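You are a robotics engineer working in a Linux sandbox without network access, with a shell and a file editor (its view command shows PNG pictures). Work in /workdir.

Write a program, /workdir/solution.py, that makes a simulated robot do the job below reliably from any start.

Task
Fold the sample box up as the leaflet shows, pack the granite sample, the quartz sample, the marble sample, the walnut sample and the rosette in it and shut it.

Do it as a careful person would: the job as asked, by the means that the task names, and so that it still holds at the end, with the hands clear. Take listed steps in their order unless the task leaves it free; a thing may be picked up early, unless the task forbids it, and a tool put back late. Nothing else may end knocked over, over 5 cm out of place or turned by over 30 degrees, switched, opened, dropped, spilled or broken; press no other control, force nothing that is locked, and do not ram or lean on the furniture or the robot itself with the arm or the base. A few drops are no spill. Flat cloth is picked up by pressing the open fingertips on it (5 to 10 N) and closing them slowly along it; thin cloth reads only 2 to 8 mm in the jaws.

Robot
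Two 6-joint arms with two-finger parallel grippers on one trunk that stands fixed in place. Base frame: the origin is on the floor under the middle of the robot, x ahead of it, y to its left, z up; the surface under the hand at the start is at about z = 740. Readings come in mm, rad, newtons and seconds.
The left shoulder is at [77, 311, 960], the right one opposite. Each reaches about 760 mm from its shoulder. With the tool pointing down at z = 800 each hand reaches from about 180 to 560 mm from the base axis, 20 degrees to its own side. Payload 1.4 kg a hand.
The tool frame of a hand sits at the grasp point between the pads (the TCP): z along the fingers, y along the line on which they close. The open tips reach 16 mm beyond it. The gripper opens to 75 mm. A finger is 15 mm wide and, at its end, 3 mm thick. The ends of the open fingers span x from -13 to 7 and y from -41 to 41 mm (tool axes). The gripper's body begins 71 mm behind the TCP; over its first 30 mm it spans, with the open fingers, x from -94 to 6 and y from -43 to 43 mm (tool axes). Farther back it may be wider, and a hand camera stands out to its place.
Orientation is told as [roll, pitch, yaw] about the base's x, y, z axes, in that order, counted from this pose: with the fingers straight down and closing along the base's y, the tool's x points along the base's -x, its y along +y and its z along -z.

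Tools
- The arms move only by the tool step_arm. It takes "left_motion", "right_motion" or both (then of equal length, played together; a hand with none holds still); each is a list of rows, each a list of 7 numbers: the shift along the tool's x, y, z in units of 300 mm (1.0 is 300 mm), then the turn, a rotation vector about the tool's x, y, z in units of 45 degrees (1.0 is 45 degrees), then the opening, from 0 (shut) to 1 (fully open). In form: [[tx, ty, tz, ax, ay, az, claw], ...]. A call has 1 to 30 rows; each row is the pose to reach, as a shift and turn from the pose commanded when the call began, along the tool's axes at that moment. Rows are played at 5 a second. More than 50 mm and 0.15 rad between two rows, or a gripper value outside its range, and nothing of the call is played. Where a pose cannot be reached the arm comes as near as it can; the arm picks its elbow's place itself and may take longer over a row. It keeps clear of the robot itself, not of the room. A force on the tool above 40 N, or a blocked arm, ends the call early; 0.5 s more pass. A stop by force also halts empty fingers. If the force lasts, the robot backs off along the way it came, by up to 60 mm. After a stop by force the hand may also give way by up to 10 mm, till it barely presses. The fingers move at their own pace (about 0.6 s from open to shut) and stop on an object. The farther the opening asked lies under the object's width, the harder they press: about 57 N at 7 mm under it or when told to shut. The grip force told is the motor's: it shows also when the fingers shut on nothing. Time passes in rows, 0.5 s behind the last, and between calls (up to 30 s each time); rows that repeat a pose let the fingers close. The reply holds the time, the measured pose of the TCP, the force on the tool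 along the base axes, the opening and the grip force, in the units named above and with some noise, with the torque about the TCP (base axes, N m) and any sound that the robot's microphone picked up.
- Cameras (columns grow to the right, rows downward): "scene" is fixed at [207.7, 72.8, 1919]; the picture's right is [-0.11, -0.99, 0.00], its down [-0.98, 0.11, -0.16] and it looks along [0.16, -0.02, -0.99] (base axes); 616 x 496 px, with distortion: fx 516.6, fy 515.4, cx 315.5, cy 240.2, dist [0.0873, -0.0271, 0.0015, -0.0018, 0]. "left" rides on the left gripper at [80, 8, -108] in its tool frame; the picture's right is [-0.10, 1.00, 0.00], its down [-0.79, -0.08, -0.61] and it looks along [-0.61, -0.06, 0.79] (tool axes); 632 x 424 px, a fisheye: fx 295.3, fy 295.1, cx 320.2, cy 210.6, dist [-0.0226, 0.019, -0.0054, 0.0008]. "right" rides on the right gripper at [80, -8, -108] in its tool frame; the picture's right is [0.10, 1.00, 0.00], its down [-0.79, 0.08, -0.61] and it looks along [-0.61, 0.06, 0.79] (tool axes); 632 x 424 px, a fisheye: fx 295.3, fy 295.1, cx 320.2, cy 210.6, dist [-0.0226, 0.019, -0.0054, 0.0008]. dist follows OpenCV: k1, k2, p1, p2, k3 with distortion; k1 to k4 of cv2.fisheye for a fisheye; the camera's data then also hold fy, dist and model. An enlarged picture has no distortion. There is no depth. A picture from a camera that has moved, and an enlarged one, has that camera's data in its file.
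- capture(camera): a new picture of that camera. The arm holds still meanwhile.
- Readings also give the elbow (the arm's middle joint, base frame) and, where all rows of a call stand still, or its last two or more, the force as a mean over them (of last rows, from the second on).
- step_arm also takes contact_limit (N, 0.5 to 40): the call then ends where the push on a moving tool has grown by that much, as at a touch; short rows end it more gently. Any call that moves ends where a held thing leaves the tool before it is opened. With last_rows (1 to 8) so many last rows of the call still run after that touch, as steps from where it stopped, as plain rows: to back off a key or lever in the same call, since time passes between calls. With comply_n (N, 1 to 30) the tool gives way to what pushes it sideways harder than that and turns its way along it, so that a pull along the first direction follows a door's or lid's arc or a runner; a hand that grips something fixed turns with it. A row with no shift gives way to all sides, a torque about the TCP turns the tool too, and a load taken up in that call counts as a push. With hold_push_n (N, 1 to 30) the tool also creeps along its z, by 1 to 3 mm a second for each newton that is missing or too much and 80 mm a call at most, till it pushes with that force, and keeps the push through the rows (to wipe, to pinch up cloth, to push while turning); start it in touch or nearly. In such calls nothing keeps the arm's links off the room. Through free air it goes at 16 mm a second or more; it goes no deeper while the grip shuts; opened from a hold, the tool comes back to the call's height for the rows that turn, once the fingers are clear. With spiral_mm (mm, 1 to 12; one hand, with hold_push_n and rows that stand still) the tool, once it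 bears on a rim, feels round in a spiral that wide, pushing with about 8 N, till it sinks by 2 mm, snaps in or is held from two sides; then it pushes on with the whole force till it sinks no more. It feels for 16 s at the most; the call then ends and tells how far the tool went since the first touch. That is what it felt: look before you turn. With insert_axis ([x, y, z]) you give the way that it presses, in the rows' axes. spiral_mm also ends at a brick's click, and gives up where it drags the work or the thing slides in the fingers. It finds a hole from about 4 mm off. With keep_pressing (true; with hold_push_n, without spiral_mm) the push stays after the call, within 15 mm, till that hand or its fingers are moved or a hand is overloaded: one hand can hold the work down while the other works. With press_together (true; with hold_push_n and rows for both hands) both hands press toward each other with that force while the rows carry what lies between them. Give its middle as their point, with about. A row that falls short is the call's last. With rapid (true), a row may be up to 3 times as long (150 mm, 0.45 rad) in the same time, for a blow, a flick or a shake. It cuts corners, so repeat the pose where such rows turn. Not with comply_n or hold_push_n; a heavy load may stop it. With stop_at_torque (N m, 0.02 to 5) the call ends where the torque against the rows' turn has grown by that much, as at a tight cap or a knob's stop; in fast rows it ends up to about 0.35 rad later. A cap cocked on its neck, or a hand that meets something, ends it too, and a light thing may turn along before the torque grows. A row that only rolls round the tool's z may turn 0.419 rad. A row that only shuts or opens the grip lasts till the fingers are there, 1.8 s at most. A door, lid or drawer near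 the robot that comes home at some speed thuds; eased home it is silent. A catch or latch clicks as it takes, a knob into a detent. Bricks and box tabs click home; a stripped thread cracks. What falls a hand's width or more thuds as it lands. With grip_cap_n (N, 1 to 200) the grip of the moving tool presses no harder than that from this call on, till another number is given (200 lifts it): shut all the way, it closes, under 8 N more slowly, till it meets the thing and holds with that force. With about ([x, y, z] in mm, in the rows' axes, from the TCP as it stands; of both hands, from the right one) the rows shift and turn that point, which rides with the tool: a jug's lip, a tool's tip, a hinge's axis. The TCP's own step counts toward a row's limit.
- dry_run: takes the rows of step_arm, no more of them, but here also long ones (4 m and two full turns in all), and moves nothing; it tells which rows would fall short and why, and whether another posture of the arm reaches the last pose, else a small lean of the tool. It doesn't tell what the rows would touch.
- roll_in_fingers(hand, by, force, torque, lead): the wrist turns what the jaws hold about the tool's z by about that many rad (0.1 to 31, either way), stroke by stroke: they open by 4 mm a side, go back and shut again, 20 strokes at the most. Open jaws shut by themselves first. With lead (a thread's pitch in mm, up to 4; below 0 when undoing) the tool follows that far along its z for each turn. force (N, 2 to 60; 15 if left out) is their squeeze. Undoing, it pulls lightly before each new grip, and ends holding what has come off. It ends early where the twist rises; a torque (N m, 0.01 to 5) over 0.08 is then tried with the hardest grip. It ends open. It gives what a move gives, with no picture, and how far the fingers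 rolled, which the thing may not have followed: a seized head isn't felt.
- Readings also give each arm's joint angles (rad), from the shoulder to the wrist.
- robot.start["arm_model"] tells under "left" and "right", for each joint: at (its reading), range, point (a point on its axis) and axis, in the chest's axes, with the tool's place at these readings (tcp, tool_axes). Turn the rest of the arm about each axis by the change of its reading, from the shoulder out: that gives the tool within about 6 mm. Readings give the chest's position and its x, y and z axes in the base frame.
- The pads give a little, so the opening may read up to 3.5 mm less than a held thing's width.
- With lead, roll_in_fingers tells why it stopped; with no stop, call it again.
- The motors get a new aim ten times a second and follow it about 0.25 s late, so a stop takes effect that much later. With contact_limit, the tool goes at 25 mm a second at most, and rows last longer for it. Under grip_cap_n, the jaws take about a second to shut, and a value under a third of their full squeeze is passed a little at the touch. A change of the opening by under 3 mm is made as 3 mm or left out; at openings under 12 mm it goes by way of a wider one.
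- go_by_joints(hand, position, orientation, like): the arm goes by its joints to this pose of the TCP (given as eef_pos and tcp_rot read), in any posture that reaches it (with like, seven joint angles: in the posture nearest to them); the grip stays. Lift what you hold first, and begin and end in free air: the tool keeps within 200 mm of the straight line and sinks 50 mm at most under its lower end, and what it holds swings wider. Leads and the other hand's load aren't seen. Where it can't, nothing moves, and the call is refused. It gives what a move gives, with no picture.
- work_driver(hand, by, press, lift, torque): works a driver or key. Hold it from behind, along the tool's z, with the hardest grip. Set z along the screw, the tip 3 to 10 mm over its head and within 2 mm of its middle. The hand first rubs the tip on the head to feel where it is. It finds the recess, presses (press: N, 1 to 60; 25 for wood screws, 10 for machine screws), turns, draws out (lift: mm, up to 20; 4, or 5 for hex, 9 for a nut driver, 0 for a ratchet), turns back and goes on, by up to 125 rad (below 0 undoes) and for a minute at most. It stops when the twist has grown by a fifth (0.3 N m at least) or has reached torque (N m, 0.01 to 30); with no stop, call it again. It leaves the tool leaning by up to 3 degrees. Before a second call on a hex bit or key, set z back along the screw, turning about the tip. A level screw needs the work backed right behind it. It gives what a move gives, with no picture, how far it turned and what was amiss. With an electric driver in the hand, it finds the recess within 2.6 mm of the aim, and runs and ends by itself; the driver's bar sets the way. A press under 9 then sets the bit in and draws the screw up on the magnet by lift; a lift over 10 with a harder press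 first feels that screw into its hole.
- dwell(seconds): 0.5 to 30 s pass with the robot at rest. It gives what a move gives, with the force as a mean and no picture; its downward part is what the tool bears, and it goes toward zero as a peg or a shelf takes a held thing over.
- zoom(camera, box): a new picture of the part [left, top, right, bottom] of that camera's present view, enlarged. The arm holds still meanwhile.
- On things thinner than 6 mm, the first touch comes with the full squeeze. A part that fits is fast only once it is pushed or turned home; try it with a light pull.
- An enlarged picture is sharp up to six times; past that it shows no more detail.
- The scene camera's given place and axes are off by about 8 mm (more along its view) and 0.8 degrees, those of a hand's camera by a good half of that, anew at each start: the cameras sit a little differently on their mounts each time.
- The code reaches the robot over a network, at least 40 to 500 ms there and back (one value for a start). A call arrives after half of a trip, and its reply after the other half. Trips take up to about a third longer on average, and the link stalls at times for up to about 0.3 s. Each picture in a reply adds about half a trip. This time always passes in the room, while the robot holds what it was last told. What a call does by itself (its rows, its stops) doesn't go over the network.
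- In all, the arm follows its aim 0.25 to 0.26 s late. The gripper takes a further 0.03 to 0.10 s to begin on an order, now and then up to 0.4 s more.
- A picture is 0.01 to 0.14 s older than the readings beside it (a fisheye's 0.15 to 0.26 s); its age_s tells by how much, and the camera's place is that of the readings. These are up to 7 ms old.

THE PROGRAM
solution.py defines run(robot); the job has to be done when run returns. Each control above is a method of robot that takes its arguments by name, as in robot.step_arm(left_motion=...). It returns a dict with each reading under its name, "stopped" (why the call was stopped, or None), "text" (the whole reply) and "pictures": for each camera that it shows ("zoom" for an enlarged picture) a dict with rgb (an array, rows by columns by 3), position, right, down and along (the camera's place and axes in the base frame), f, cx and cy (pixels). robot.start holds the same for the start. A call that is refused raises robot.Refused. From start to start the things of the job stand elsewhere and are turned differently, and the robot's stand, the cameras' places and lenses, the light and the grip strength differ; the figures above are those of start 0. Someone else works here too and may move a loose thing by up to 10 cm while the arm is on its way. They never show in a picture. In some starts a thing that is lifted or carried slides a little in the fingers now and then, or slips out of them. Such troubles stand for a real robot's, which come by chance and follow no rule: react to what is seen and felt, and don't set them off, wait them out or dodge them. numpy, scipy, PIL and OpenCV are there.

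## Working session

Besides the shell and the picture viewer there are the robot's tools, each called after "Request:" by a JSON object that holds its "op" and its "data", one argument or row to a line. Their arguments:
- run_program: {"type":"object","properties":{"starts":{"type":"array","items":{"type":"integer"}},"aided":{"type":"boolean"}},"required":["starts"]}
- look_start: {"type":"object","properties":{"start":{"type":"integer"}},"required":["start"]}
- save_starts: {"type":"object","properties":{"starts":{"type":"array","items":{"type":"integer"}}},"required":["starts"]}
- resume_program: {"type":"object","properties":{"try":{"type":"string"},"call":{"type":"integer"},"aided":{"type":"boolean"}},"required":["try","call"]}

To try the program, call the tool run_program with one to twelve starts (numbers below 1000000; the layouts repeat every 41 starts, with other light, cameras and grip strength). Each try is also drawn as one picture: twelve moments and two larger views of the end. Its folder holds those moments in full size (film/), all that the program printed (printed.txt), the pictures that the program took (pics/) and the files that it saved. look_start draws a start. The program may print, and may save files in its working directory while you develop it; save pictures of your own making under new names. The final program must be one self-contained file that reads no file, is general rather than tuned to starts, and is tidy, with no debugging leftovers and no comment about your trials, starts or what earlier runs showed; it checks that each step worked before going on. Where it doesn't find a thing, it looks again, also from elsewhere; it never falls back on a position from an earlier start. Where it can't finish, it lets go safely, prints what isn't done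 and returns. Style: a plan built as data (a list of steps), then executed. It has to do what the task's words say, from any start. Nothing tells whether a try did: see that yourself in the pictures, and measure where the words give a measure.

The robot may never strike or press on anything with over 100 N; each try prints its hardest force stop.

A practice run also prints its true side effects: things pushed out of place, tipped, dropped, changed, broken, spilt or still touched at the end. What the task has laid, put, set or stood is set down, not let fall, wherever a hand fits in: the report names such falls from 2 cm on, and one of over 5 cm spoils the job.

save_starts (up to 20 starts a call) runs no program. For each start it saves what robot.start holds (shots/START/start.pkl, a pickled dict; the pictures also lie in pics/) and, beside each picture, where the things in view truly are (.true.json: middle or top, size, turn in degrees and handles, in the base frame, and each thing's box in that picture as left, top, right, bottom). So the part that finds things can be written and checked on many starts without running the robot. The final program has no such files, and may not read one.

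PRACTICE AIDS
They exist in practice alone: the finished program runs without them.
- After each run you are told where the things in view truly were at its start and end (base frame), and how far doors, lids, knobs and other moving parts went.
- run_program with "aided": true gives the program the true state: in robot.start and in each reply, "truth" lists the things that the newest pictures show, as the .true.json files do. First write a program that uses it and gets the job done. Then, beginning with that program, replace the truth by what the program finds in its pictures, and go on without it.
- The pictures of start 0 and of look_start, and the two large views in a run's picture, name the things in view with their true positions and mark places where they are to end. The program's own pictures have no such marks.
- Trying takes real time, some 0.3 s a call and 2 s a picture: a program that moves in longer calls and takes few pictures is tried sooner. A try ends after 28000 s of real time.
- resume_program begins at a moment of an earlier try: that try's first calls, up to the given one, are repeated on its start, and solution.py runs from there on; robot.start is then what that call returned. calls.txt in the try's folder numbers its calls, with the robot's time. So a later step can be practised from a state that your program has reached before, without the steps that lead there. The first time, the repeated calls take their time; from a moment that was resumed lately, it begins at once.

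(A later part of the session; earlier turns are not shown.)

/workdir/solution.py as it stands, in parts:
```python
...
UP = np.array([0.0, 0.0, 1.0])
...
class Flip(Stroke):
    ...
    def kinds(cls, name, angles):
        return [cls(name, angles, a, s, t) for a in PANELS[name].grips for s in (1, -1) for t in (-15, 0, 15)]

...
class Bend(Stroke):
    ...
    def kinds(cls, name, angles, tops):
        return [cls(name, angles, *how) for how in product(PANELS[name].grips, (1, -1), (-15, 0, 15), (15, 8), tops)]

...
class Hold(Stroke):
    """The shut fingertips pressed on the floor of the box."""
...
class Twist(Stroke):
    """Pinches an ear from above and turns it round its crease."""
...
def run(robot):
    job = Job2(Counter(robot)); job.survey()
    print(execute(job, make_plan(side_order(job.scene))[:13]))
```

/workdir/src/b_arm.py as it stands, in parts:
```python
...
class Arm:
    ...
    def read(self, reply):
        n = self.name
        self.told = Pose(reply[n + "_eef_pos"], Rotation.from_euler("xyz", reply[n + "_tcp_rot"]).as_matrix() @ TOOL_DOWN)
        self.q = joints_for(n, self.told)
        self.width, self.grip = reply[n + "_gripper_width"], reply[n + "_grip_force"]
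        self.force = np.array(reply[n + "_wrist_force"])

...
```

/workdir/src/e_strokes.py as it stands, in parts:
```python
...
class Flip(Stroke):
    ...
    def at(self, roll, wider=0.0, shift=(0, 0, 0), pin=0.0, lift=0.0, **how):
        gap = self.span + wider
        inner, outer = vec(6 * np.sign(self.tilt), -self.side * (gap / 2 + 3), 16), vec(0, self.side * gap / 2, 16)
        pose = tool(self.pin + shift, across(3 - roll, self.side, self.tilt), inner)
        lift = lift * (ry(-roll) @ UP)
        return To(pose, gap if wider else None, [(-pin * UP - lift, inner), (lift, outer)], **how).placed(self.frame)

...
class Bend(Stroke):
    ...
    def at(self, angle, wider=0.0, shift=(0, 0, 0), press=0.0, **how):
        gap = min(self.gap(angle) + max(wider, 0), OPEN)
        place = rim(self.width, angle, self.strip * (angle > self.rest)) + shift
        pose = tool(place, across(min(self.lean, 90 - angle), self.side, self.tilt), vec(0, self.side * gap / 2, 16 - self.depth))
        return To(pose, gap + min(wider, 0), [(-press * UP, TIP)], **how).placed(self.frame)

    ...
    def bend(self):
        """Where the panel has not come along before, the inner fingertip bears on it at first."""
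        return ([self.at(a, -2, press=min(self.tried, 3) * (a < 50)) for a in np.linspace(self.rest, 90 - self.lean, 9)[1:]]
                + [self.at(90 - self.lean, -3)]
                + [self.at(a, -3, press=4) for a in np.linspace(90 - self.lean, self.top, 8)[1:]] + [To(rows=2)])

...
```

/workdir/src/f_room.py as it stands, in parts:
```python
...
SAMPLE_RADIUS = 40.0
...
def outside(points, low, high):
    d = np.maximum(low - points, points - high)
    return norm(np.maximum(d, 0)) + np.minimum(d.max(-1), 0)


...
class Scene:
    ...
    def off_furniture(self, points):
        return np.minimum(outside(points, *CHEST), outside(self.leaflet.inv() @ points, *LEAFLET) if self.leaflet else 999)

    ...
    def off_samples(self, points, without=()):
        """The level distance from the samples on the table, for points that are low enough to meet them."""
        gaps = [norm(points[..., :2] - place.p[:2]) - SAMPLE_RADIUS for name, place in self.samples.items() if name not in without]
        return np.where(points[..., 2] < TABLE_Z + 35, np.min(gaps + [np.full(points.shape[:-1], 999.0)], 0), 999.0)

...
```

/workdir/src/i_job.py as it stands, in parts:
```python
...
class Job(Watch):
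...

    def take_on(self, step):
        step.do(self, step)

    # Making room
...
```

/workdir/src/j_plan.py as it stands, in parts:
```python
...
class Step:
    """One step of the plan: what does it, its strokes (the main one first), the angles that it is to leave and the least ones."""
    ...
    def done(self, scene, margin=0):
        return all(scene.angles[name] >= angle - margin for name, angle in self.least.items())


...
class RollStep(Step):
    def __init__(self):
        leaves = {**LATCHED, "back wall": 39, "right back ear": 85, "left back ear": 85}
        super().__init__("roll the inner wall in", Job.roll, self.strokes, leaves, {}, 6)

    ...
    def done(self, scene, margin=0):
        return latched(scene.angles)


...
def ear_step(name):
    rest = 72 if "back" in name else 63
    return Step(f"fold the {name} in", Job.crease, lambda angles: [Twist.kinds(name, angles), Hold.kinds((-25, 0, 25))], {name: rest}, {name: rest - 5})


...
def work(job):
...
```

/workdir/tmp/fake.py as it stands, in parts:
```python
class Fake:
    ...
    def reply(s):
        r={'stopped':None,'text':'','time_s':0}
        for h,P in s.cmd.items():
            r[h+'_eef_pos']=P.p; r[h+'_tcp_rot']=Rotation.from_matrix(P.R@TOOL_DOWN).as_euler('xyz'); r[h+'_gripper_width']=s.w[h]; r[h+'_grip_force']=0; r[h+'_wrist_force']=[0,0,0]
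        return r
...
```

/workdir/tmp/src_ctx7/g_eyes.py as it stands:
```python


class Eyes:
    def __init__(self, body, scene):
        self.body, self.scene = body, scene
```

```bash
cd /workdir; grep -n "truth\|open(\|pickle\|print(" src/[a-z]_*.py; python3 - <<'E'
import re,glob,ast
src=''.join(open(f).read() for f in sorted(glob.glob('src/[a-z]_*.py')))
t=ast.parse(src)
names=set()
for n in ast.walk(t):
    if isinstance(n,(ast.FunctionDef,ast.ClassDef)): names.add(n.name)
    elif isinstance(n,ast.Name) and isinstance(n.ctx,ast.Store): names.add(n.id)
    elif isinstance(n,ast.Attribute) and isinstance(n.ctx,ast.Store): names.add(n.attr)
    elif isinstance(n,ast.arg): names.add(n.arg)
    elif isinstance(n,ast.alias): names.add(n.asname or n.name)
for k in sorted(names):
    if len(re.findall(r'\b'+re.escape(k)+r'\b',src))<2: print('unused',k)
print(max(len(l) for l in src.split('\n')), sum(len(l)>150 for l in src.split('\n')))
E
cat src/a_base.py src/b_arm.py
```

```text
src/i_job.py:56:                print(f"{step.title}: {fault}")
src/j_plan.py:140:        print(f"cannot begin: {fault}")
src/j_plan.py:144:        print("Not done: " + "; ".join(dict.fromkeys(step.title for step in undone)) + ".")
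src/j_plan.py:147:        print("The box is folded, packed and shut.")
unused __getitem__
unused __matmul__
163 3
from itertools import groupby, product

import numpy as np
import cv2
from scipy import ndimage
from scipy.optimize import least_squares
from scipy.sparse import csgraph, csr_matrix
from scipy.spatial.transform import Rotation

HANDS = ("left", "right")
OTHER = {"left": "right", "right": "left"}
TABLE_Z = 740.0
UP = np.array([0.0, 0.0, 1.0])
TOOL_DOWN = np.diag([-1.0, 1.0, -1.0])


class Trouble(Exception):
    """A step did not work."""


# ---------------------------------------------------------------- geometry

def vec(*v):
    return np.array(v, float)


def unit(v):
    v = np.asarray(v, float)
    return v / np.linalg.norm(v, axis=-1, keepdims=True)


def norm(v):
    return np.linalg.norm(v, axis=-1)


def sin(deg):
    return np.sin(np.radians(deg))


def cos(deg):
    return np.cos(np.radians(deg))


def wrap(deg, period=360.0):
    return (deg + period / 2) % period - period / 2


def rot(v):
    """Rotation matrix of a rotation vector."""
    return cv2.Rodrigues(np.asarray(v, float))[0]


def log_rot(R):
    return Rotation.from_matrix(R).as_rotvec()


def about(axis, deg):
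    """Rotation matrices about a unit axis, for one angle or an array of them."""
    K = np.cross(np.eye(3), axis)
    deg = np.asarray(deg, float)[..., None, None]
    return np.eye(3) + sin(deg) * K + (1 - cos(deg)) * (K @ K)


def rx(deg):
    return about((1, 0, 0), deg)


def ry(deg):
    return about((0, 1, 0), deg)


def rz(deg):
    return about((0, 0, 1), deg)


class Pose:
    """A place and a set of axes, or an array of them. `a @ b` chains poses, `a @ points` maps points."""

    def __init__(self, p=(0, 0, 0), R=None):
        self.p = np.array(p, float)
        self.R = np.eye(3) if R is None else np.array(R, float)

    @staticmethod
    def stack(poses):
        return Pose([a.p for a in poses], [a.R for a in poses])

    def __getitem__(self, index):
        return Pose(self.p[index], self.R[index])

    def __matmul__(self, other):
        if isinstance(other, Pose):
            return Pose(self @ other.p, self.R @ other.R)
        if self.R.ndim == 2:
            return np.asarray(other, float) @ self.R.T + self.p
        return np.einsum("...ij,...j->...i", self.R, np.asarray(other, float)) + self.p

    def spread(self, points):
        """All points mapped by each pose."""
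        return points @ np.swapaxes(self.R, -1, -2) + self.p[..., None, :]

    def inv(self):
        back = np.swapaxes(self.R, -1, -2)
        return Pose(-np.einsum("...ij,...j->...i", back, self.p), back)

    def shifted(self, d):
        return Pose(self.p + d, self.R)

    def towards(self, other, t):
        return Pose(self.p + t * (other.p - self.p), rot(t * log_rot(other.R @ self.R.T)) @ self.R)

    def yaw(self):
        return np.degrees(np.arctan2(self.R[..., 1, 0], self.R[..., 0, 0]))


def turn_about(point, R):
    point = np.asarray(point, float)
    return Pose(point - R @ point, R)


def on_table(x, y, yaw):
    return Pose(np.stack([x, y, np.full_like(x, TABLE_Z, float)], -1), rz(yaw))


def nudge(pose, x):
    return pose @ Pose(x[:3], rot(x[3:6]))


# -------------------------------------------------------------- kinematics
# Joints, in degrees and alike for both arms: azimuth, shoulder, elbow, wrist pitch, wrist swing, roll.

SHOULDER = {"left": vec(60, 300, 960), "right": vec(60, -300, 960)}
SHOULDER_OUT, UPPER_ARM, FOREARM, WRIST_LINK = 20.0, 264.0, np.hypot(245, 60), 74.0
FOREARM_KINK = np.degrees(np.arctan2(60, 245))
WRIST_TO_TCP = vec(44, 0, 166.3)
LOWEST = vec(-145, -88, FOREARM_KINK + 24, -88, -88, -118)
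HIGHEST = vec(145, 118, 175, 88, 88, 118)
LINK_MASS = vec(1.47, 0.98, 0.47, 0.40, 0.70)


def arm_points(hand, q):
    """The shoulder, the elbow and the two joints of the wrist."""
    pitch = np.cumsum(q[..., 1:4], -1) - (0, FOREARM_KINK, 0)
    links = vec(UPPER_ARM, FOREARM, WRIST_LINK)
    start = np.zeros_like(q[..., :1])
    out = SHOULDER_OUT + np.concatenate([start, np.cumsum(links * sin(pitch), -1)], -1)
    high = np.concatenate([start, np.cumsum(links * cos(pitch), -1)], -1)
    return SHOULDER[hand] + np.stack([out * cos(q[..., :1]), out * sin(q[..., :1]), high], -1)


def tool_at(hand, q):
    R = rz(q[..., 0]) @ ry(q[..., 1:4].sum(-1)) @ rx(q[..., 4]) @ rz(q[..., 5])
    return Pose(arm_points(hand, q)[..., 3, :] + R @ WRIST_TO_TCP, R)


def joints_for(hand, pose):
    """The joints for a pose; where it is too far, the elbow comes out below its range."""
    w = pose.p - pose.R @ WRIST_TO_TCP - SHOULDER[hand]
    azimuth = np.degrees(np.arctan2(w[..., 1], w[..., 0]))
    R = rz(-azimuth) @ pose.R
    swing = -np.degrees(np.arcsin(np.clip(R[..., 1, 2], -1, 1)))
    pitch = np.degrees(np.arctan2(R[..., 0, 2], R[..., 2, 2])) % 360
    across = R[..., 0, :] * cos(pitch)[..., None] - R[..., 2, :] * sin(pitch)[..., None]
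    roll = np.degrees(np.arctan2(-across[..., 1], across[..., 0]))
    out = norm(w[..., :2]) - SHOULDER_OUT - WRIST_LINK * sin(pitch)
    high = w[..., 2] - WRIST_LINK * cos(pitch)
    c = (out ** 2 + high ** 2 - UPPER_ARM ** 2 - FOREARM ** 2) / (2 * UPPER_ARM * FOREARM)
    bend = np.degrees(np.arccos(np.clip(c, -1, 1)))
    shoulder = np.degrees(np.arctan2(out, high) - np.arctan2(FOREARM * sin(bend), UPPER_ARM + FOREARM * cos(bend)))
    elbow = bend + FOREARM_KINK
    return np.stack([azimuth, shoulder, elbow - 60 * np.maximum(c - 1, 0), pitch - shoulder - elbow, swing, roll], -1)


def joint_room(q):
    """How far (degrees) the nearest joint is from the end of its range."""
    return np.minimum(q - LOWEST, HIGHEST - q).min(-1)


def joint_axes(hand, q):
    """A point on each joint's axis, and the axis."""
    points, R = arm_points(hand, q), rz(q[..., 0]) @ ry(q[..., 1:4].sum(-1))
    points = points[..., [0, 0, 1, 2, 3, 3], :]
    points[..., 0, :] = SHOULDER[hand]
    level = R[..., 1]
    return points, np.stack([UP + 0 * level, level, level, level, R[..., 0], (R @ rx(q[..., 4]))[..., 2]], -2)


def joint_torques(hand, q, wrench):
    """What the joints bear (N m) of a force (N) and torque (N mm) at the TCP."""
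    points, axes = joint_axes(hand, q)
    lever = tool_at(hand, q).p[..., None, :] - points
    return (axes * (np.cross(lever, wrench[..., None, :3]) + wrench[..., None, 3:])).sum(-1) / 1000


def weight_torques(hand, q):
    points, axes = joint_axes(hand, q)
    middles = np.r_[(points[1:5] + points[2:6]) / 2, [tool_at(hand, q) @ (-40, 0, -90)]]
    pull = np.outer(LINK_MASS, -9.81e-3 * UP)
    return np.array([0.0] + [axes[i] @ np.cross(middles[i - 1:] - points[i], pull[i - 1:]).sum(0) for i in range(1, 6)])


# ------------------------------------------------------------------ motion

FRICTION_LAG = vec(0.17, 0.36, 0.23, 0.17, 0.23, 0.17)    # degrees that a joint trails its aim
GIVE = np.degrees(1 / vec(80, 80, 80, 10, 10, 10))        # degrees per N m that a joint yields
SAG = vec(0, 0.035, 0.04, 0.35, 0.1, 0)                   # the same for what the readings don't show
LONGEST_LAG, LAG_PER_NEWTON = 42.0, 4.0                   # mm; an arm that trails its aim by more counts as blocked,
WIDEST_LAG = 8.4                                          # and so does one whose big joints trail by more degrees
OPEN = 75.0
TIP = vec(0, 0, 16)
NO_PUSH = np.zeros(6)


def yielding(hand, q, push):
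    """How far the joints give under a wrench, and the share of it that the arm exerts without counting as blocked."""
    give = GIVE * joint_torques(hand, q, push)
    excess = norm(tool_at(hand, q + give).p - tool_at(hand, q).p) - LAG_PER_NEWTON * norm(push[..., :3])
    return give, 1 / np.maximum(np.maximum(excess / LONGEST_LAG, np.abs(give[..., :3]).max(-1) / WIDEST_LAG), 1)


def camera_pose(picture):
    R = np.c_[picture["right"], picture["down"], picture["along"]]
    return Pose(picture["position"], Rotation.from_matrix(R).as_matrix())


class Arm:
    """One arm. Poses are true ones: the readings corrected by the calibration."""

    def __init__(self, name, start):
        self.name = name
        self.offset = np.zeros(6)
        self.read(start)
        self.mount_told = self.told.inv() @ camera_pose(start["pictures"][name])
        self.mount = self.mount_told
        self.gap, self.in_doubt = OPEN, False
        self.aim_at_reading()

    def read(self, reply):
        n = self.name
        self.told = Pose(reply[n + "_eef_pos"], Rotation.from_euler("xyz", reply[n + "_tcp_rot"]).as_matrix() @ TOOL_DOWN)
        self.q = joints_for(n, self.told)
        self.width, self.grip = reply[n + "_gripper_width"], reply[n + "_grip_force"]
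        self.force = np.array(reply[n + "_wrist_force"])

    def aim_at_reading(self):
        self.aim, self.q_goal, self.lead, self.push = self.told, self.q, np.zeros(6), NO_PUSH

    def recover_aim(self):
        """At rest in free air: where the arm is well off its goal after a stop, so is the commanded pose."""
        off = tool_at(self.name, self.q_goal).inv() @ self.told
        if norm(off.p) > 3.5 or norm(log_rot(off.R)) > 0.025:
            self.aim = self.aim @ off
        self.in_doubt = False

    def bend(self, q):
        return self.offset + SAG * weight_torques(self.name, q)

    def pose_at(self, q):
        return tool_at(self.name, q + self.bend(q))

    @property
    def pose(self):
        return self.pose_at(self.q)

    @property
    def goal(self):
        return self.pose_at(self.q_goal)

    def solve(self, goal):
        """The joint readings at which the tool truly has this pose."""
        q = joints_for(self.name, goal)
        return q - self.bend(q)

    def next_aim(self, goal, push):
        """The pose to command so that the tool gets to `goal` and exerts the wrench `push`."""
        q = self.solve(goal)
        self.lead = np.clip(self.lead + 3 * (q - self.q_goal), -FRICTION_LAG, FRICTION_LAG)
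        self.q_goal, self.push = q, push
        give, share = yielding(self.name, q, push)
        return tool_at(self.name, np.clip(q + self.lead + share * give, LOWEST + 0.2, HIGHEST - 0.2))


class To:
    """A waypoint: pose, opening (mm) and loads; what is left out stays as it was.

    A load is a force (N) that the tool is to exert and the point of the tool where it does so."""

    def __init__(self, pose=None, gap=None, loads=None, speed=150.0, rows=1):
        self.pose, self.gap, self.loads, self.speed, self.rows = pose, gap, loads, speed, rows

    def placed(self, frame):
        return To(self.pose and frame @ self.pose, self.gap,
                  self.loads and [(frame.R @ force, point) for force, point in self.loads], self.speed, self.rows)

    def wrench(self, pose):
        return sum((np.r_[force, np.cross(pose.R @ point, force)] for force, point in self.loads), NO_PUSH)


class Body:
    """Both arms and the cameras."""

    def __init__(self, robot):
        self.robot = robot
        self.arms = {h: Arm(h, robot.start) for h in HANDS}
        self.heard = ""

    def take(self, reply):
        self.heard += str(reply.get("heard") or "")
        for arm in self.arms.values():
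            arm.read(reply)
        return reply

    def wait(self, seconds):
        self.take(self.robot.dwell(seconds=seconds))

    @staticmethod
    def rows_of(arm, way):
        pose, gap, push, rows = arm.goal, arm.gap, arm.push, []
        for to in way:
            end = to.pose or pose
            end_gap = gap if to.gap is None else float(np.clip(to.gap, 0, OPEN))
            end_push = push if to.loads is None else to.wrench(end)
            travel, turn = norm(end.p - pose.p), norm(log_rot(end.R @ pose.R.T))
            loading = norm(end_push[:3]) - norm(push[:3])
            n = int(np.ceil(max(to.rows, travel / (to.speed / 5), turn / (to.speed / 1500), loading / 3, -loading / 8) - 1e-6))
            for t in np.arange(1, n + 1) / n:
                rows.append((pose.towards(end, t), gap + t * (end_gap - gap), push + t * (end_push - push)))
            pose, gap, push = end, end_gap, end_push
        return rows

    def move(self, ways, frame=None, **options):
        """Plays waypoints, {hand: [waypoint, ...]}, given in `frame`; returns why it was stopped, or None."""
        rows = {h: self.rows_of(self.arms[h], [to.placed(frame) if frame else to for to in way]) for h, way in ways.items()}
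        longest = vec(47, 0.14) * (3 if options.get("rapid") else 1)
        aims = [{h: (self.arms[h].aim, self.arms[h].gap) for h in rows}]
        for i in range(max(len(r) for r in rows.values())):
            last, new = aims[-1], {}
            for h, r in rows.items():
                pose, gap, push = r[min(i, len(r) - 1)]
                new[h] = (self.arms[h].next_aim(pose, push), gap)
            steps = [last[h][0].inv() @ new[h][0] for h in rows]
            n = int(max((vec(norm(d.p), norm(log_rot(d.R))) / longest).max() for d in steps)) + 1
            aims += [{h: (last[h][0].towards(new[h][0], k / n), new[h][1]) for h in rows} for k in range(1, n + 1)]
        for first in range(1, len(aims), 30):
            motion = {}
            for h in rows:
                arm = self.arms[h]
                origin, motion[h + "_motion"] = arm.aim.inv(), []
                for arm.aim, arm.gap in (row[h] for row in aims[first:first + 30]):
                    d = origin @ arm.aim
                    motion[h + "_motion"].append([*(d.p / 300), *(log_rot(d.R) / (np.pi / 4)), arm.gap / OPEN])
            reply = self.take(self.robot.step_arm(**motion, **options))
            for h in rows:
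                self.arms[h].in_doubt |= any("out of reach" in key for key in reply)
            if reply["stopped"]:
                for arm in self.arms.values():
                    arm.in_doubt = True
                    arm.aim_at_reading()
                return reply["stopped"]
        return None

    def swing(self, hand, stops, gap=None):
        """Waypoints that take the arm by its joints through the joint angles `stops`."""
        arm, way = self.arms[hand], []
        q = arm.q_goal
        for end in np.clip(stops, LOWEST + 1, HIGHEST - 1):
            poses = tool_at(hand, q + np.outer(np.linspace(0, 1, 9), end - q))
            turn = sum(norm(log_rot(b @ a.T)) for a, b in zip(poses.R, poses.R[1:]))
            n = int(np.ceil(max(norm(np.diff(poses.p, axis=0)).sum() / 70, turn / 0.26)))
            way += [To(arm.pose_at(q + (end - q) * k / n), gap, [], speed=1000) for k in range(1, n + 1)]
            q = end
        return way
```

```bash
cd /workdir; cat src/h_watch.py
```

```text
# ------------------------------------------------- moving about and looking

def tilted(x, y, z, pitch, roll, spin):
    return Pose((x, y, z), rx(roll) @ ry(-pitch) @ rz(spin) @ TOOL_DOWN)


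PARK = {"left": tilted(235, 480, 960, 0, 0, -50), "right": tilted(235, -480, 960, 0, 0, 50)}
OVERVIEWS = [[("right", tilted(250, -240, 1040, 10, 0, 0)), ("right", tilted(250, -160, 1080, 10, 15, -45)),
              ("left", tilted(250, 240, 1080, 20, 0, -45)), ("left", tilted(250, 0, 1080, 30, 0, 45))],
             [("left", tilted(250, 80, 1080, 10, -15, -45)), ("left", tilted(300, 200, 1040, 5, 0, 0)),
              ("right", tilted(250, -80, 1080, 10, 15, 90)), ("right", tilted(350, -80, 1080, 10, 15, 90))]]
POSE_DOUBT = vec(4, 4, 1.2, 1.5, 0.35, 0.35)
WANTED = np.r_[1.2, 1.2, 0.4, 3, 1, 1, np.full(len(JOINTED), 3.0)]    # the doubt that a good look leaves
SLIM = 15.0                                                            # an opening at which the fingers hide little


def differ(a, b):
    """How far the corners of the box lie apart at two poses."""
    return norm(a.p - b.p) + 2 * abs(wrap(a.yaw() - b.yaw()))


class Watch:
    """Takes the hands through free air and keeps the scene up to date."""

    def __init__(self, robot):
        self.body = Body(robot)
        self.arms = self.body.arms
        self.scene = Scene(self.arms)
        self.shape = BoxShape(self.scene)
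        self.lenses = {h: View(robot.start["pictures"][h]) for h in HANDS}
        self.doubt = np.full(len(JOINTED), 0.3)
        self.dice = np.random.default_rng(0)
        self.faults = Trouble, robot.Refused, ValueError, IndexError

    def way_room(self, hand, stops, gap, laden):
        """The room along a way by the joints, beyond what its two ends have."""
        scene, other = self.scene, self.arms[OTHER[hand]]
        stops = np.clip(stops, LOWEST + 1, HIGHEST - 1)
        q = np.concatenate([np.linspace(a, b, 10) for a, b in zip(stops, stops[1:])]) + self.arms[hand].offset
        tools, body = tool_at(hand, q), balls(hand, q)
        rooms = [apart(body, balls(other.name, other.q + other.offset)), (scene.off_furniture(body) - BALL_RADII).min(-1),
                 tools.p[:, 2] - TABLE_Z - 40]
        if scene.box:
            card = tools.inv().spread(scene.box @ card_points(scene.angles))
            rooms.append(off_hand(card, 50 if laden else gap).min(-1))
            if laden:
                rooms.append(outside(card, vec(-42, -30, -10), vec(42, 30, 22)).min(-1))
        rooms = np.array(rooms)
        return (rooms - np.minimum(rooms[:, [0, -1]].min(1) - 3, 20)[:, None]).min()

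    def travel(self, hand, goal, gap=None, laden=False):
        """Takes a hand through free air; tells whether it got there."""
        arm = self.arms[hand]
        gap = arm.gap if gap is None else gap
        start, end = arm.q_goal, arm.solve(goal)
        ways = [[end]]
        for height in (870, 930, 1000, 1080):
            first, last = (arm.solve(p.shifted(UP * max(0, height - p.p[2]))) for p in (arm.goal, goal))
            ways += [[first, last, end], [first, arm.solve(PARK[hand].shifted(UP * max(0, height - 960))), last, end]]
        ways = ways[:1] + ways[1::2] + ways[2::2]
        rooms = [self.way_room(hand, [start] + way, gap, laden) for way in ways]
        stop = self.body.move({hand: self.body.swing(hand, ways[np.argmax(np.minimum(rooms, 0))], gap) + [To(rows=2)]}, rapid=not laden)
        if not stop and (arm.in_doubt or norm(arm.pose.p - arm.goal.p) > 12):
            self.body.wait(0.6)
            arm.recover_aim()
            stop = self.body.move({hand: [To(goal, gap, rows=2)]})
        if stop or norm(arm.pose.p - arm.goal.p) > 12:
            self.scene.refused.append(goal)
            return False
        return True

    def park(self, *hands):
        for hand in hands or HANDS:
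            for _ in range(3):
                if norm(self.arms[hand].goal.p - PARK[hand].p) > 20:
                    self.travel(hand, PARK[hand])

    def look(self, hand):
        return Sight(self.body.robot.capture(camera=hand)["pictures"][hand], self.arms[hand], self.arms[OTHER[hand]])

    def look_from(self, hand, pose, gap=SLIM):
        self.travel(hand, pose, gap)
        self.body.wait(0.5)
        return self.look(hand)

    def tour(self, views, gap=SLIM):
        sights = []
        for hand, pose in views:
            self.park(OTHER[hand])
            sights.append(self.look_from(hand, pose, gap))
        return sights

    def viewpoints(self, hand, target, near, far):
        """Poses, drawn by lot, at which a hand has room and its camera has a point in view."""
        arm, other, u = self.arms[hand], self.arms[OTHER[hand]], self.dice.uniform(-1, 1, (6, 6000))
        R = rx(42 * u[0]) @ ry(42 * u[1]) @ rz(180 * u[2]) @ TOOL_DOWN
        rays = unit(np.c_[0.12 * u[3] - 0.32, 0.4 * u[4], np.ones(len(R))]) * np.interp(u[5], (-1, 1), (near, far))[:, None]
        tools = Pose(target, R) @ Pose(-rays - arm.mount.p)
        q = joints_for(hand, tools)
        fit = np.flatnonzero((self.scene.arm_room(hand, q) > 10) & (tools.p[:, 2] > TABLE_Z + 90))[:400]
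        tools, body, card = tools[fit], balls(hand, q[fit]), self.scene.box @ few_card_points(self.scene.angles)
        room = np.min([apart(body, balls(other.name, other.q + other.offset)), off_hand(tools.inv().spread(card), SLIM).min(-1),
                       (norm(body[:, :, None] - card).min(-1) - BALL_RADII).min(-1)], 0)
        return tools[np.flatnonzero(room > 25)[:250]]

    def view_from(self, hand, tools, gap):
        """The box's edge points as the camera would have them at these poses: their weights and the ways out."""
        arm, lens = self.arms[hand], self.lenses[hand]
        cameras = tools @ arm.mount
        points, _, out, kind = self.shape.outline(np.tile(box_state(self.scene), (len(tools.p), 1)), cameras.p, 2)
        seen = sample(past_gripper(lens, arm.mount, gap), lens.project(points, cameras[:, None])) * ~through(cameras.p[:, None], points, *CHEST)
        return seen * WEIGHT[kind] ** 2 / (2 + (norm(points - cameras.p[:, None]) / 280) ** 2), out

    # The first look round

    def survey(self):
        """Finds the blank, the leaflet, the table and the samples, and calibrates the arms on the blank."""
        scene = self.scene
        for views in OVERVIEWS * 2:
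            sights = self.tour(views, OPEN)
            scene.box, shots = find_blank(sights)
            if not shots:
                continue
            scene.leaflet = find_leaflet(sights, [s.clear_of(self.shape.hides) for s in sights])
            close = [sight for hand in HANDS for sight in self.tour(self.calibration_views(hand))]
            fits = [(sight.arm.name, sight.q, *fit_blank(sight, scene.box)) for sight in close]
            good = [fit[:4] for fit in fits if fit[4] > 60]
            scene.box, misses = calibrate(self.arms, shots + good, scene.box)
            if len(good) > 0.7 * len(close) and np.percentile(misses, 80) < 8:
                break
        else:
            raise Trouble("the flat box is not to be made out")
        for sight in sights + close:
            sight.place()
        scene.box = on_table(*scene.box.p[:2], scene.box.yaw())
        scene.leaflet = find_leaflet(sights, [s.clear_of(self.shape.hides) for s in sights])
        scene.corners = map_table(sights + close, [s.clear_of(self.shape.hides, scene.behind_leaflet) for s in sights + close])
        scene.edge = scene.corners[0][0]
        self.hunt(sights + close)

    def calibration_views(self, hand):
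        """Views of the blank from postures that differ as much as they can."""
        self.park(OTHER[hand])
        tools = self.viewpoints(hand, self.scene.box @ vec(0, 40, 0), 230, 420)
        weight = self.view_from(hand, tools, SLIM)[0].sum(1)
        tools = tools[weight > 0.7 * np.percentile(weight, 90)]
        q, picks = joints_for(hand, tools), [0]
        spaced = q / (q.std(0) + 8)
        for _ in range(8):
            picks.append(norm(spaced[:, None] - spaced[picks]).min(1).argmax())
        return [(hand, tools[i]) for i in sorted(set(picks[1:]), key=lambda i: q[i, 5])]

    # Following the box

    def vantage(self, hand, doubt, used):
        """The pose from which a hand's camera would tell most of what is in doubt, and how much doubt it would leave."""
        arm, state = self.arms[hand], box_state(self.scene)
        moved = self.shape.outline(state + np.r_[[0 * state], 0.01 * np.eye(len(state))], self.scene.box @ vec(9, 9, 900), 2)[0]
        shifts = np.clip((moved[1:] - moved[0]) / 0.01, -6, 6)
        share = (norm(shifts) * (doubt / WANTED)[:, None])[6:].sum(0) + 1e-6
        tools = self.viewpoints(hand, (np.average(moved[0], 0, share) + moved[0].mean(0)) / 2, 250, 430)
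        if not len(tools.p):
            return np.inf, hand, next(pose for h, pose in OVERVIEWS[len(used) % 2] if h == hand)
        weight, out = self.view_from(hand, tools, SLIM)
        J = np.einsum("knj,hnj->hnk", shifts, out)
        left = np.diagonal(np.linalg.inv(np.swapaxes(J * weight[..., None], 1, 2) @ J + np.diag(doubt ** -2.0)), 0, 1, 2)
        cost = (left / WANTED ** 2).sum(1) - weight.sum(1) / 20 + np.abs(joints_for(hand, tools) - arm.q_goal).sum(1) / 500
        cost += sum(3 * np.exp(-(norm((tools @ arm.mount.p) - sight.pose.p) / 110) ** 2) for sight in used)
        return cost.min(), hand, tools[cost.argmin()]

    def adopt(self, state, left):
        self.scene.box, self.doubt = on_table(*state[:3]), left[6:]
        self.scene.angles.update({name: angle if angle > 1.5 or name == "lid" else 0.0 for name, angle in zip(JOINTED, state[6:])})
        if latched(self.scene.angles):
            self.scene.angles.update(LATCHED)

    def guess(self, outcome):
        """The state that the box has if the work has left these angles, and the doubt about it."""
        angles = {**self.scene.angles, **outcome}
        creep = np.array([25 if name in outcome else 3 if abs(angles[name]) > 3 else 0.8 for name in JOINTED])
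        doubt = np.minimum(np.hypot(self.doubt, creep), np.where(creep > 3, 25, 5.9))
        doubt[[latched(angles) and name in LATCHED for name in JOINTED]] = 0.3
        return np.r_[state_of(self.scene.box), [angles[name] for name in JOINTED]], np.r_[POSE_DOUBT * (2, 2, 2, 1, 1, 1), doubt]

    def inspect(self, hand, *outcomes, alone=True):
        """Finds the box again after it was worked on. Each outcome has angles that the work may have left;
        the first is the one that takes most room."""
        outcomes, sights = outcomes or ({},), []
        if alone:
            self.park(OTHER[hand])
        guesses = [self.guess(outcome) for outcome in outcomes]
        self.scene.angles.update(outcomes[0])
        left, needed = guesses[0][1], [0, 1, 2] + [6 + JOINTED.index(name) for name in outcomes[0]]
        for attempt in range(7):
            _, hand, pose = min((self.vantage(h, left, sights) for h in (HANDS if alone and attempt else [hand])), key=lambda v: v[0])
            if alone:
                self.park(OTHER[hand])
            sights.append(self.look_from(hand, pose))
            if len(sights) < min(len(outcomes), 2):
                continue
            state, left, share, _ = max((follow_box(sights[-2:], self.shape, *guess, NEARBY) for guess in guesses), key=lambda fit: fit[3])
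            if share < 0.55:
                wider = np.r_[30, 30, 8, POSE_DOUBT[3:], np.full(len(JOINTED), 4.0 * attempt)]
                guesses = [(prior, np.maximum(doubt, wider)) for prior, doubt in guesses]
                left = guesses[0][1]
                if alone and attempt in (2, 4):
                    self.look_round(guesses, OVERVIEWS[attempt // 4])
                continue
            self.adopt(state, left)
            if (left[needed] < 1.7 * WANTED[needed]).all() or attempt > 1:
                return sights
        raise Trouble("the box is not to be made out")

    def look_round(self, guesses, views):
        """Looks the whole table over for the box and moves the guesses to where it is found."""
        sights = self.tour(views)
        state, _, share, _ = max((follow_box(sights, self.shape, *guess, ANYWHERE) for guess in guesses), key=lambda fit: fit[3])
        if share > 0.45:
            self.scene.box = on_table(*state[:3])
            for prior, _ in guesses:
                prior[:3] = state[:3]

    def glance(self, sight):
        """Sets the box's pose right by a look from near by; tells whether it was about where it was thought to be."""
        state, _, share, _ = follow_box([sight], self.shape, box_state(self.scene), np.r_[POSE_DOUBT, np.clip(self.doubt, 0.5, 3)])
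        if share > 0.5:
            self.scene.box = on_table(*state[:3])
        return share > 0.5

    # Following the samples

    def hunt(self, sights=()):
        """Looks the table over for the samples that are not packed."""
        scene, sights = self.scene, list(sights)
        names = [name for name in SAMPLES if name not in scene.packed]
        for views in [[]] * bool(sights) + OVERVIEWS:
            sights += self.tour(views)
            masks = [sight.clear_of(self.shape.hides, scene.behind_leaflet) for sight in sights]
            scene.samples = find_samples(sights, masks, scene.corners, names, self.shape.hides)
            if len(scene.samples) == len(names):
                return

    def spot(self, sights, name, place, far=16, turn=15, deep=10):
        """The pose of a sample that is thought to lie near a place, or None. It is set lower where it looks smaller than it should."""
        height = max(place.p[2] - TABLE_Z, 0)
        others = [(self.scene.box @ p).p[:2] for n, p in self.scene.packed.items() if n != name and height < 10]
        shape = BlockShape(name, self.shape.hides, Pose(height * UP))
        state, score, share = fit_block(sights, shape, state_of(place), far, turn, others, deep)
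        if height > 1:
            return on_table(*state[:3]).shifted(height * UP) if share > 0.4 and score > 3 else None
        return on_table(*state[:3]).shifted(np.clip(0.6 * state[3] + 2, -4, 0) * UP) if share > 0.5 and score > 6 else None
```

```bash
cd /workdir; python3 - <<'E'
import re
def sub(f,a,b):
    s=open(f).read(); assert s.count(a)==1,(f,a,s.count(a)); open(f,'w').write(s.replace(a,b))
sub('src/e_strokes.py','''        return ([self.at(a, -2, press=min(self.tried, 3) * (a < 50)) for a in np.linspace(self.rest, 90 - self.lean, 9)[1:]]''',
'''        press = self.tried and 1 + (self.tried - 1) % 3
        return ([self.at(a, -2, press=press * (a < 50)) for a in np.linspace(self.rest, 90 - self.lean, 9)[1:]]''')
sub('src/j_plan.py','self.strokes, leaves, {}, 6)','self.strokes, leaves, {}, 8)')
sub('src/b_arm.py','''        self.heard = ""

    def take(self, reply):
''','''        self.heard, self.clock = "", 0.0

    def take(self, reply):
        self.clock = reply.get("time_s", self.clock)
''')
sub('src/i_job.py','''    def take_on(self, step):
''','''    def take_on(self, step):
        print(f"{self.body.clock:.0f} s: {step.title}")
''')
sub('src/a_base.py','from itertools import groupby, product\n','''"""Folds the sample box up, packs the five samples into it and shuts it.

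The hand cameras find the blank and calibrate the arms on it. A model of the card, with an angle for each crease,
is then fitted to new pictures after every stroke; a step of the plan is repeated till that model shows it done.
Lengths are in mm, angles in degrees and forces in N.
"""

from itertools import groupby, product
''')
E
cat > fin.sh <<'E'
#!/bin/bash
cd /workdir; (cat src/[a-z]_*.py; printf '\n\ndef run(robot):\n    work(Job(robot))\n') > solution.py; python3 -c "import solution"
E
chmod +x fin.sh; ./fin.sh; tail -22 solution.py; grep -n "#" solution.py | cut -c1-170 | head -120; awk 'length>150{print FILENAME": "FNR": "length}' src/[a-z]_*.py
```

```text
                return undone + plan[i:]
            undone.append(step)
    return undone


def work(job):
    try:
        job.survey()
        undone = execute(job, make_plan(side_order(job.scene)))
    except job.faults as fault:
        print(f"cannot begin: {fault}")
        undone = make_plan(list(SIDES))
    if undone:
        job.let_go()
        print("Not done: " + "; ".join(dict.fromkeys(step.title for step in undone)) + ".")
    else:
        job.park()
        print("The box is folded, packed and shut.")


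def run(robot):
    work(Job(robot))
28:# ---------------------------------------------------------------- geometry
135:# -------------------------------------------------------------- kinematics
136:# Joints, in degrees and alike for both arms: azimuth, shoulder, elbow, wrist pitch, wrist swing, roll.
208:# ------------------------------------------------------------------ motion
210:FRICTION_LAG = vec(0.17, 0.36, 0.23, 0.17, 0.23, 0.17)    # degrees that a joint trails its aim
211:GIVE = np.degrees(1 / vec(80, 80, 80, 10, 10, 10))        # degrees per N m that a joint yields
212:SAG = vec(0, 0.035, 0.04, 0.35, 0.1, 0)                   # the same for what the readings don't show
213:LONGEST_LAG, LAG_PER_NEWTON = 42.0, 4.0                   # mm; an arm that trails its aim by more counts as blocked,
214:WIDEST_LAG = 8.4                                          # and so does one whose big joints trail by more degrees
382:# ----------------------------------------------------------------- the box
383:# Box frame: origin on the table under the middle of the floor, y toward the lid, z up.
477:# Each sample's length, width and height, and its place in the box: x, y and the axis along which the fingers close.
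481:          "walnut sample": (-40, -30, "y"), "rosette": (42, -30, "x")}    # x, y and the way the fingers close
482:HOLD = vec(-89, -67), vec(89, 72)                                         # the floor that wings and flap leave free
484:           "right front ear": 90.0, "left front ear": 90.0}               # the angles that the tabs keep
498:# ----------------------------------------------------------------- cameras
536:# --------------------------------------------------------------- the blank
587:# ------------------------------------------------------------- calibration
617:# ----------------------------------------------------------------- strokes
618:# A stroke gives the waypoints of one hand in the frame of the box.
643:    touches = ()      # the panels that it is meant to touch
644:    moves = {}        # the angles to which it takes panels
645:    beside = [slice(None)]    # the keys that it is at during each stroke of the other hand
646:    cost = 0.0        # how much less it is liked than the plainest of its kind
647:    slack = 0.0       # how far it is to keep from the other panels
648:    weight = 1.0      # how much carrying a good place for it is worth
649:    tried = 0         # how often its step has been tried
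1126:    firmer = 0.0    # how much harder than usual the creases push back
1300:# -------------------------------------------------------------------- room
1301:# Room is counted in mm; a degree that a joint has left counts as two.
1307:LEAFLET = vec(0, -210, -150), vec(297, 210, 0)    # in its own frame: x up the board, z out of its face
1310:HOME = vec(400, -30, 225)                         # where both hands reach the box best: x, y, yaw
1388:        self.corners = self.edge = self.leaflet = self.box = None    # the table's corners, and its near edge
1390:        self.samples, self.packed = {}, {}    # poses on the table, and in the frame of the box
1391:        self.slips = 0                        # how often in a row a rim has slipped from the fingers
1392:        self.refused = []                     # poses that a hand has failed to get to
1393:        self.failed_slide = None              # the last slide, if it has left its sample where it was
1607:# ------------------------------------------------------------------ seeing
1609:CARD_BLUE = 1.6    # white card has this many times the share of blue that the table's wood has
1704:# A shape gives, for states (rows of numbers) and an eye, points on its edges, the way along them, the way out of the
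1705:# shape, and their kind: hidden, white card against something else, card against card, or a change of any colour.
1894:# -------------------------------------------------------- finding the things
1898:           "rosette": (0.47, 0.22, 0.52, -3.1)}    # as top_colour tells them
2076:# ------------------------------------------------- moving about and looking
2088:WANTED = np.r_[1.2, 1.2, 0.4, 3, 1, 1, np.full(len(JOINTED), 3.0)]    # the doubt that a good look leaves
2089:SLIM = 15.0                                                            # an opening at which the fingers hide little
2189:    # The first look round
2228:    # Following the box
2305:    # Following the samples
2329:# ----------------------------------------------------------------- the job
2331:RAISED = 16.0    # a panel that stands off the table by this angle is easy to fork
2335:    coming, tried = (), 0    # the steps after this one, and the tries at it so far
2336:    laden = None             # how and where the sample in hand was taken
2337:    upset = False            # whether a try was broken off
2390:    # Making room
2476:    # Folding
2588:    # Packing
2722:    # Shutting
2781:# ---------------------------------------------------------------- the plan
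2786:    vital = True      # whether the steps after it need it
2787:    spare = False     # whether it only makes good what the steps before it may have left amiss
src/f_room.py: 182: 163
src/g_eyes.py: 390: 158
src/j_plan.py: 93: 152
```

```bash
cd /workdir; sed -n 178,184p src/f_room.py; sed -n 388,391p src/g_eyes.py; sed -n 96,104p src/c_box.py; cp -r src old/src_118
```

```text
    def sample_room(self, name, points):
        """How far a sample at these points would lie from everything else."""
        card = self.box @ card_points(self.angles)
        card = norm(points[..., None, :2] - card[card[:, 2] < TABLE_Z + 60, :2]).min(-1) - 15
        return np.min([self.off_samples(points, (name,)), self.off_furniture(points + 20 * UP), card, -outside(points[..., :2], *self.corners)], 0) - SAMPLE_RADIUS

    def whereabouts(self):
        near = sorted((s for s in sights if s.sees(round_it).all()), key=lambda s: norm(s.pose.p - round_it[0]))[:3]
        fits = {SAMPLES[name]: name for name in names if near}
        fits = {size: fit_block(near, BlockShape(name, hides), vec(*middle, 0, 0, 0, 0), 28, 45 if size[0] == size[1] else 90) for size, name in fits.items()}
        for name in names if near else ():


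# Each sample's length, width and height, and its place in the box: x, y and the axis along which the fingers close.
SAMPLES = {"granite sample": (50, 50, 20), "quartz sample": (50, 50, 20), "marble sample": (50, 50, 20),
           "walnut sample": (70, 45, 19), "rosette": (56, 56, 20)}
PLACES = {"granite sample": (-58, 34, "y"), "quartz sample": (58, 34, "y"), "marble sample": (0, 34, "y"),
          "walnut sample": (-40, -30, "y"), "rosette": (42, -30, "x")}    # x, y and the way the fingers close
HOLD = vec(-89, -67), vec(89, 72)                                         # the floor that wings and flap leave free
LATCHED = {"front wall": 89.5, "wall top": 85.0, "inner wall": 94.0, "right side": 89.0, "left side": 89.0,
```

```bash
cd /workdir; python3 - <<'E'
def sub(f,a,b):
    s=open(f).read(); assert s.count(a)==1,(f,a,s.count(a)); open(f,'w').write(s.replace(a,b))
sub('src/f_room.py','''        return np.min([self.off_samples(points, (name,)), self.off_furniture(points + 20 * UP), card, -outside(points[..., :2], *self.corners)], 0) - SAMPLE_RADIUS
''','''        rooms = self.off_samples(points, (name,)), self.off_furniture(points + 20 * UP), card, -outside(points[..., :2], *self.corners)
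        return np.min(rooms, 0) - SAMPLE_RADIUS
''')
sub('src/g_eyes.py','''28, 45 if size[0] == size[1] else 90) for size, name in fits.items()}''','''28, 45 if size[0] == size[1] else 90)
                for size, name in fits.items()}''')
sub('src/j_plan.py','''    return Step(f"fold the {name} in", Job.crease, lambda angles: [Twist.kinds(name, angles), Hold.kinds((-25, 0, 25))], {name: rest}, {name: rest - 5})''',
'''    return Step(f"fold the {name} in", Job.crease, lambda angles: [Twist.kinds(name, angles), Hold.kinds((-25, 0, 25))],
                {name: rest}, {name: rest - 5})''')
sub('src/c_box.py','''"rosette": (42, -30, "x")}    # x, y and the way the fingers close''','''"rosette": (42, -30, "x")}''')
E
./fin.sh; rm -rf old/src_118; cp -r src old/src_118; cp solution.py old/final_118.py; ls runs | sed 's/.*start//' | sort -n | uniq | tr '\n' ' '
```

```text
0 4 32 39 41 42 43 44 45 46 47 48 49 50 51 52 53 54 55 56 57 58 59 60 61 62 63 64 65 66 67 68 69 70 71 72 73 74 75 76 77 78 79 84 122 123 124 125 126 133 137 141 142 149 152 154 
```

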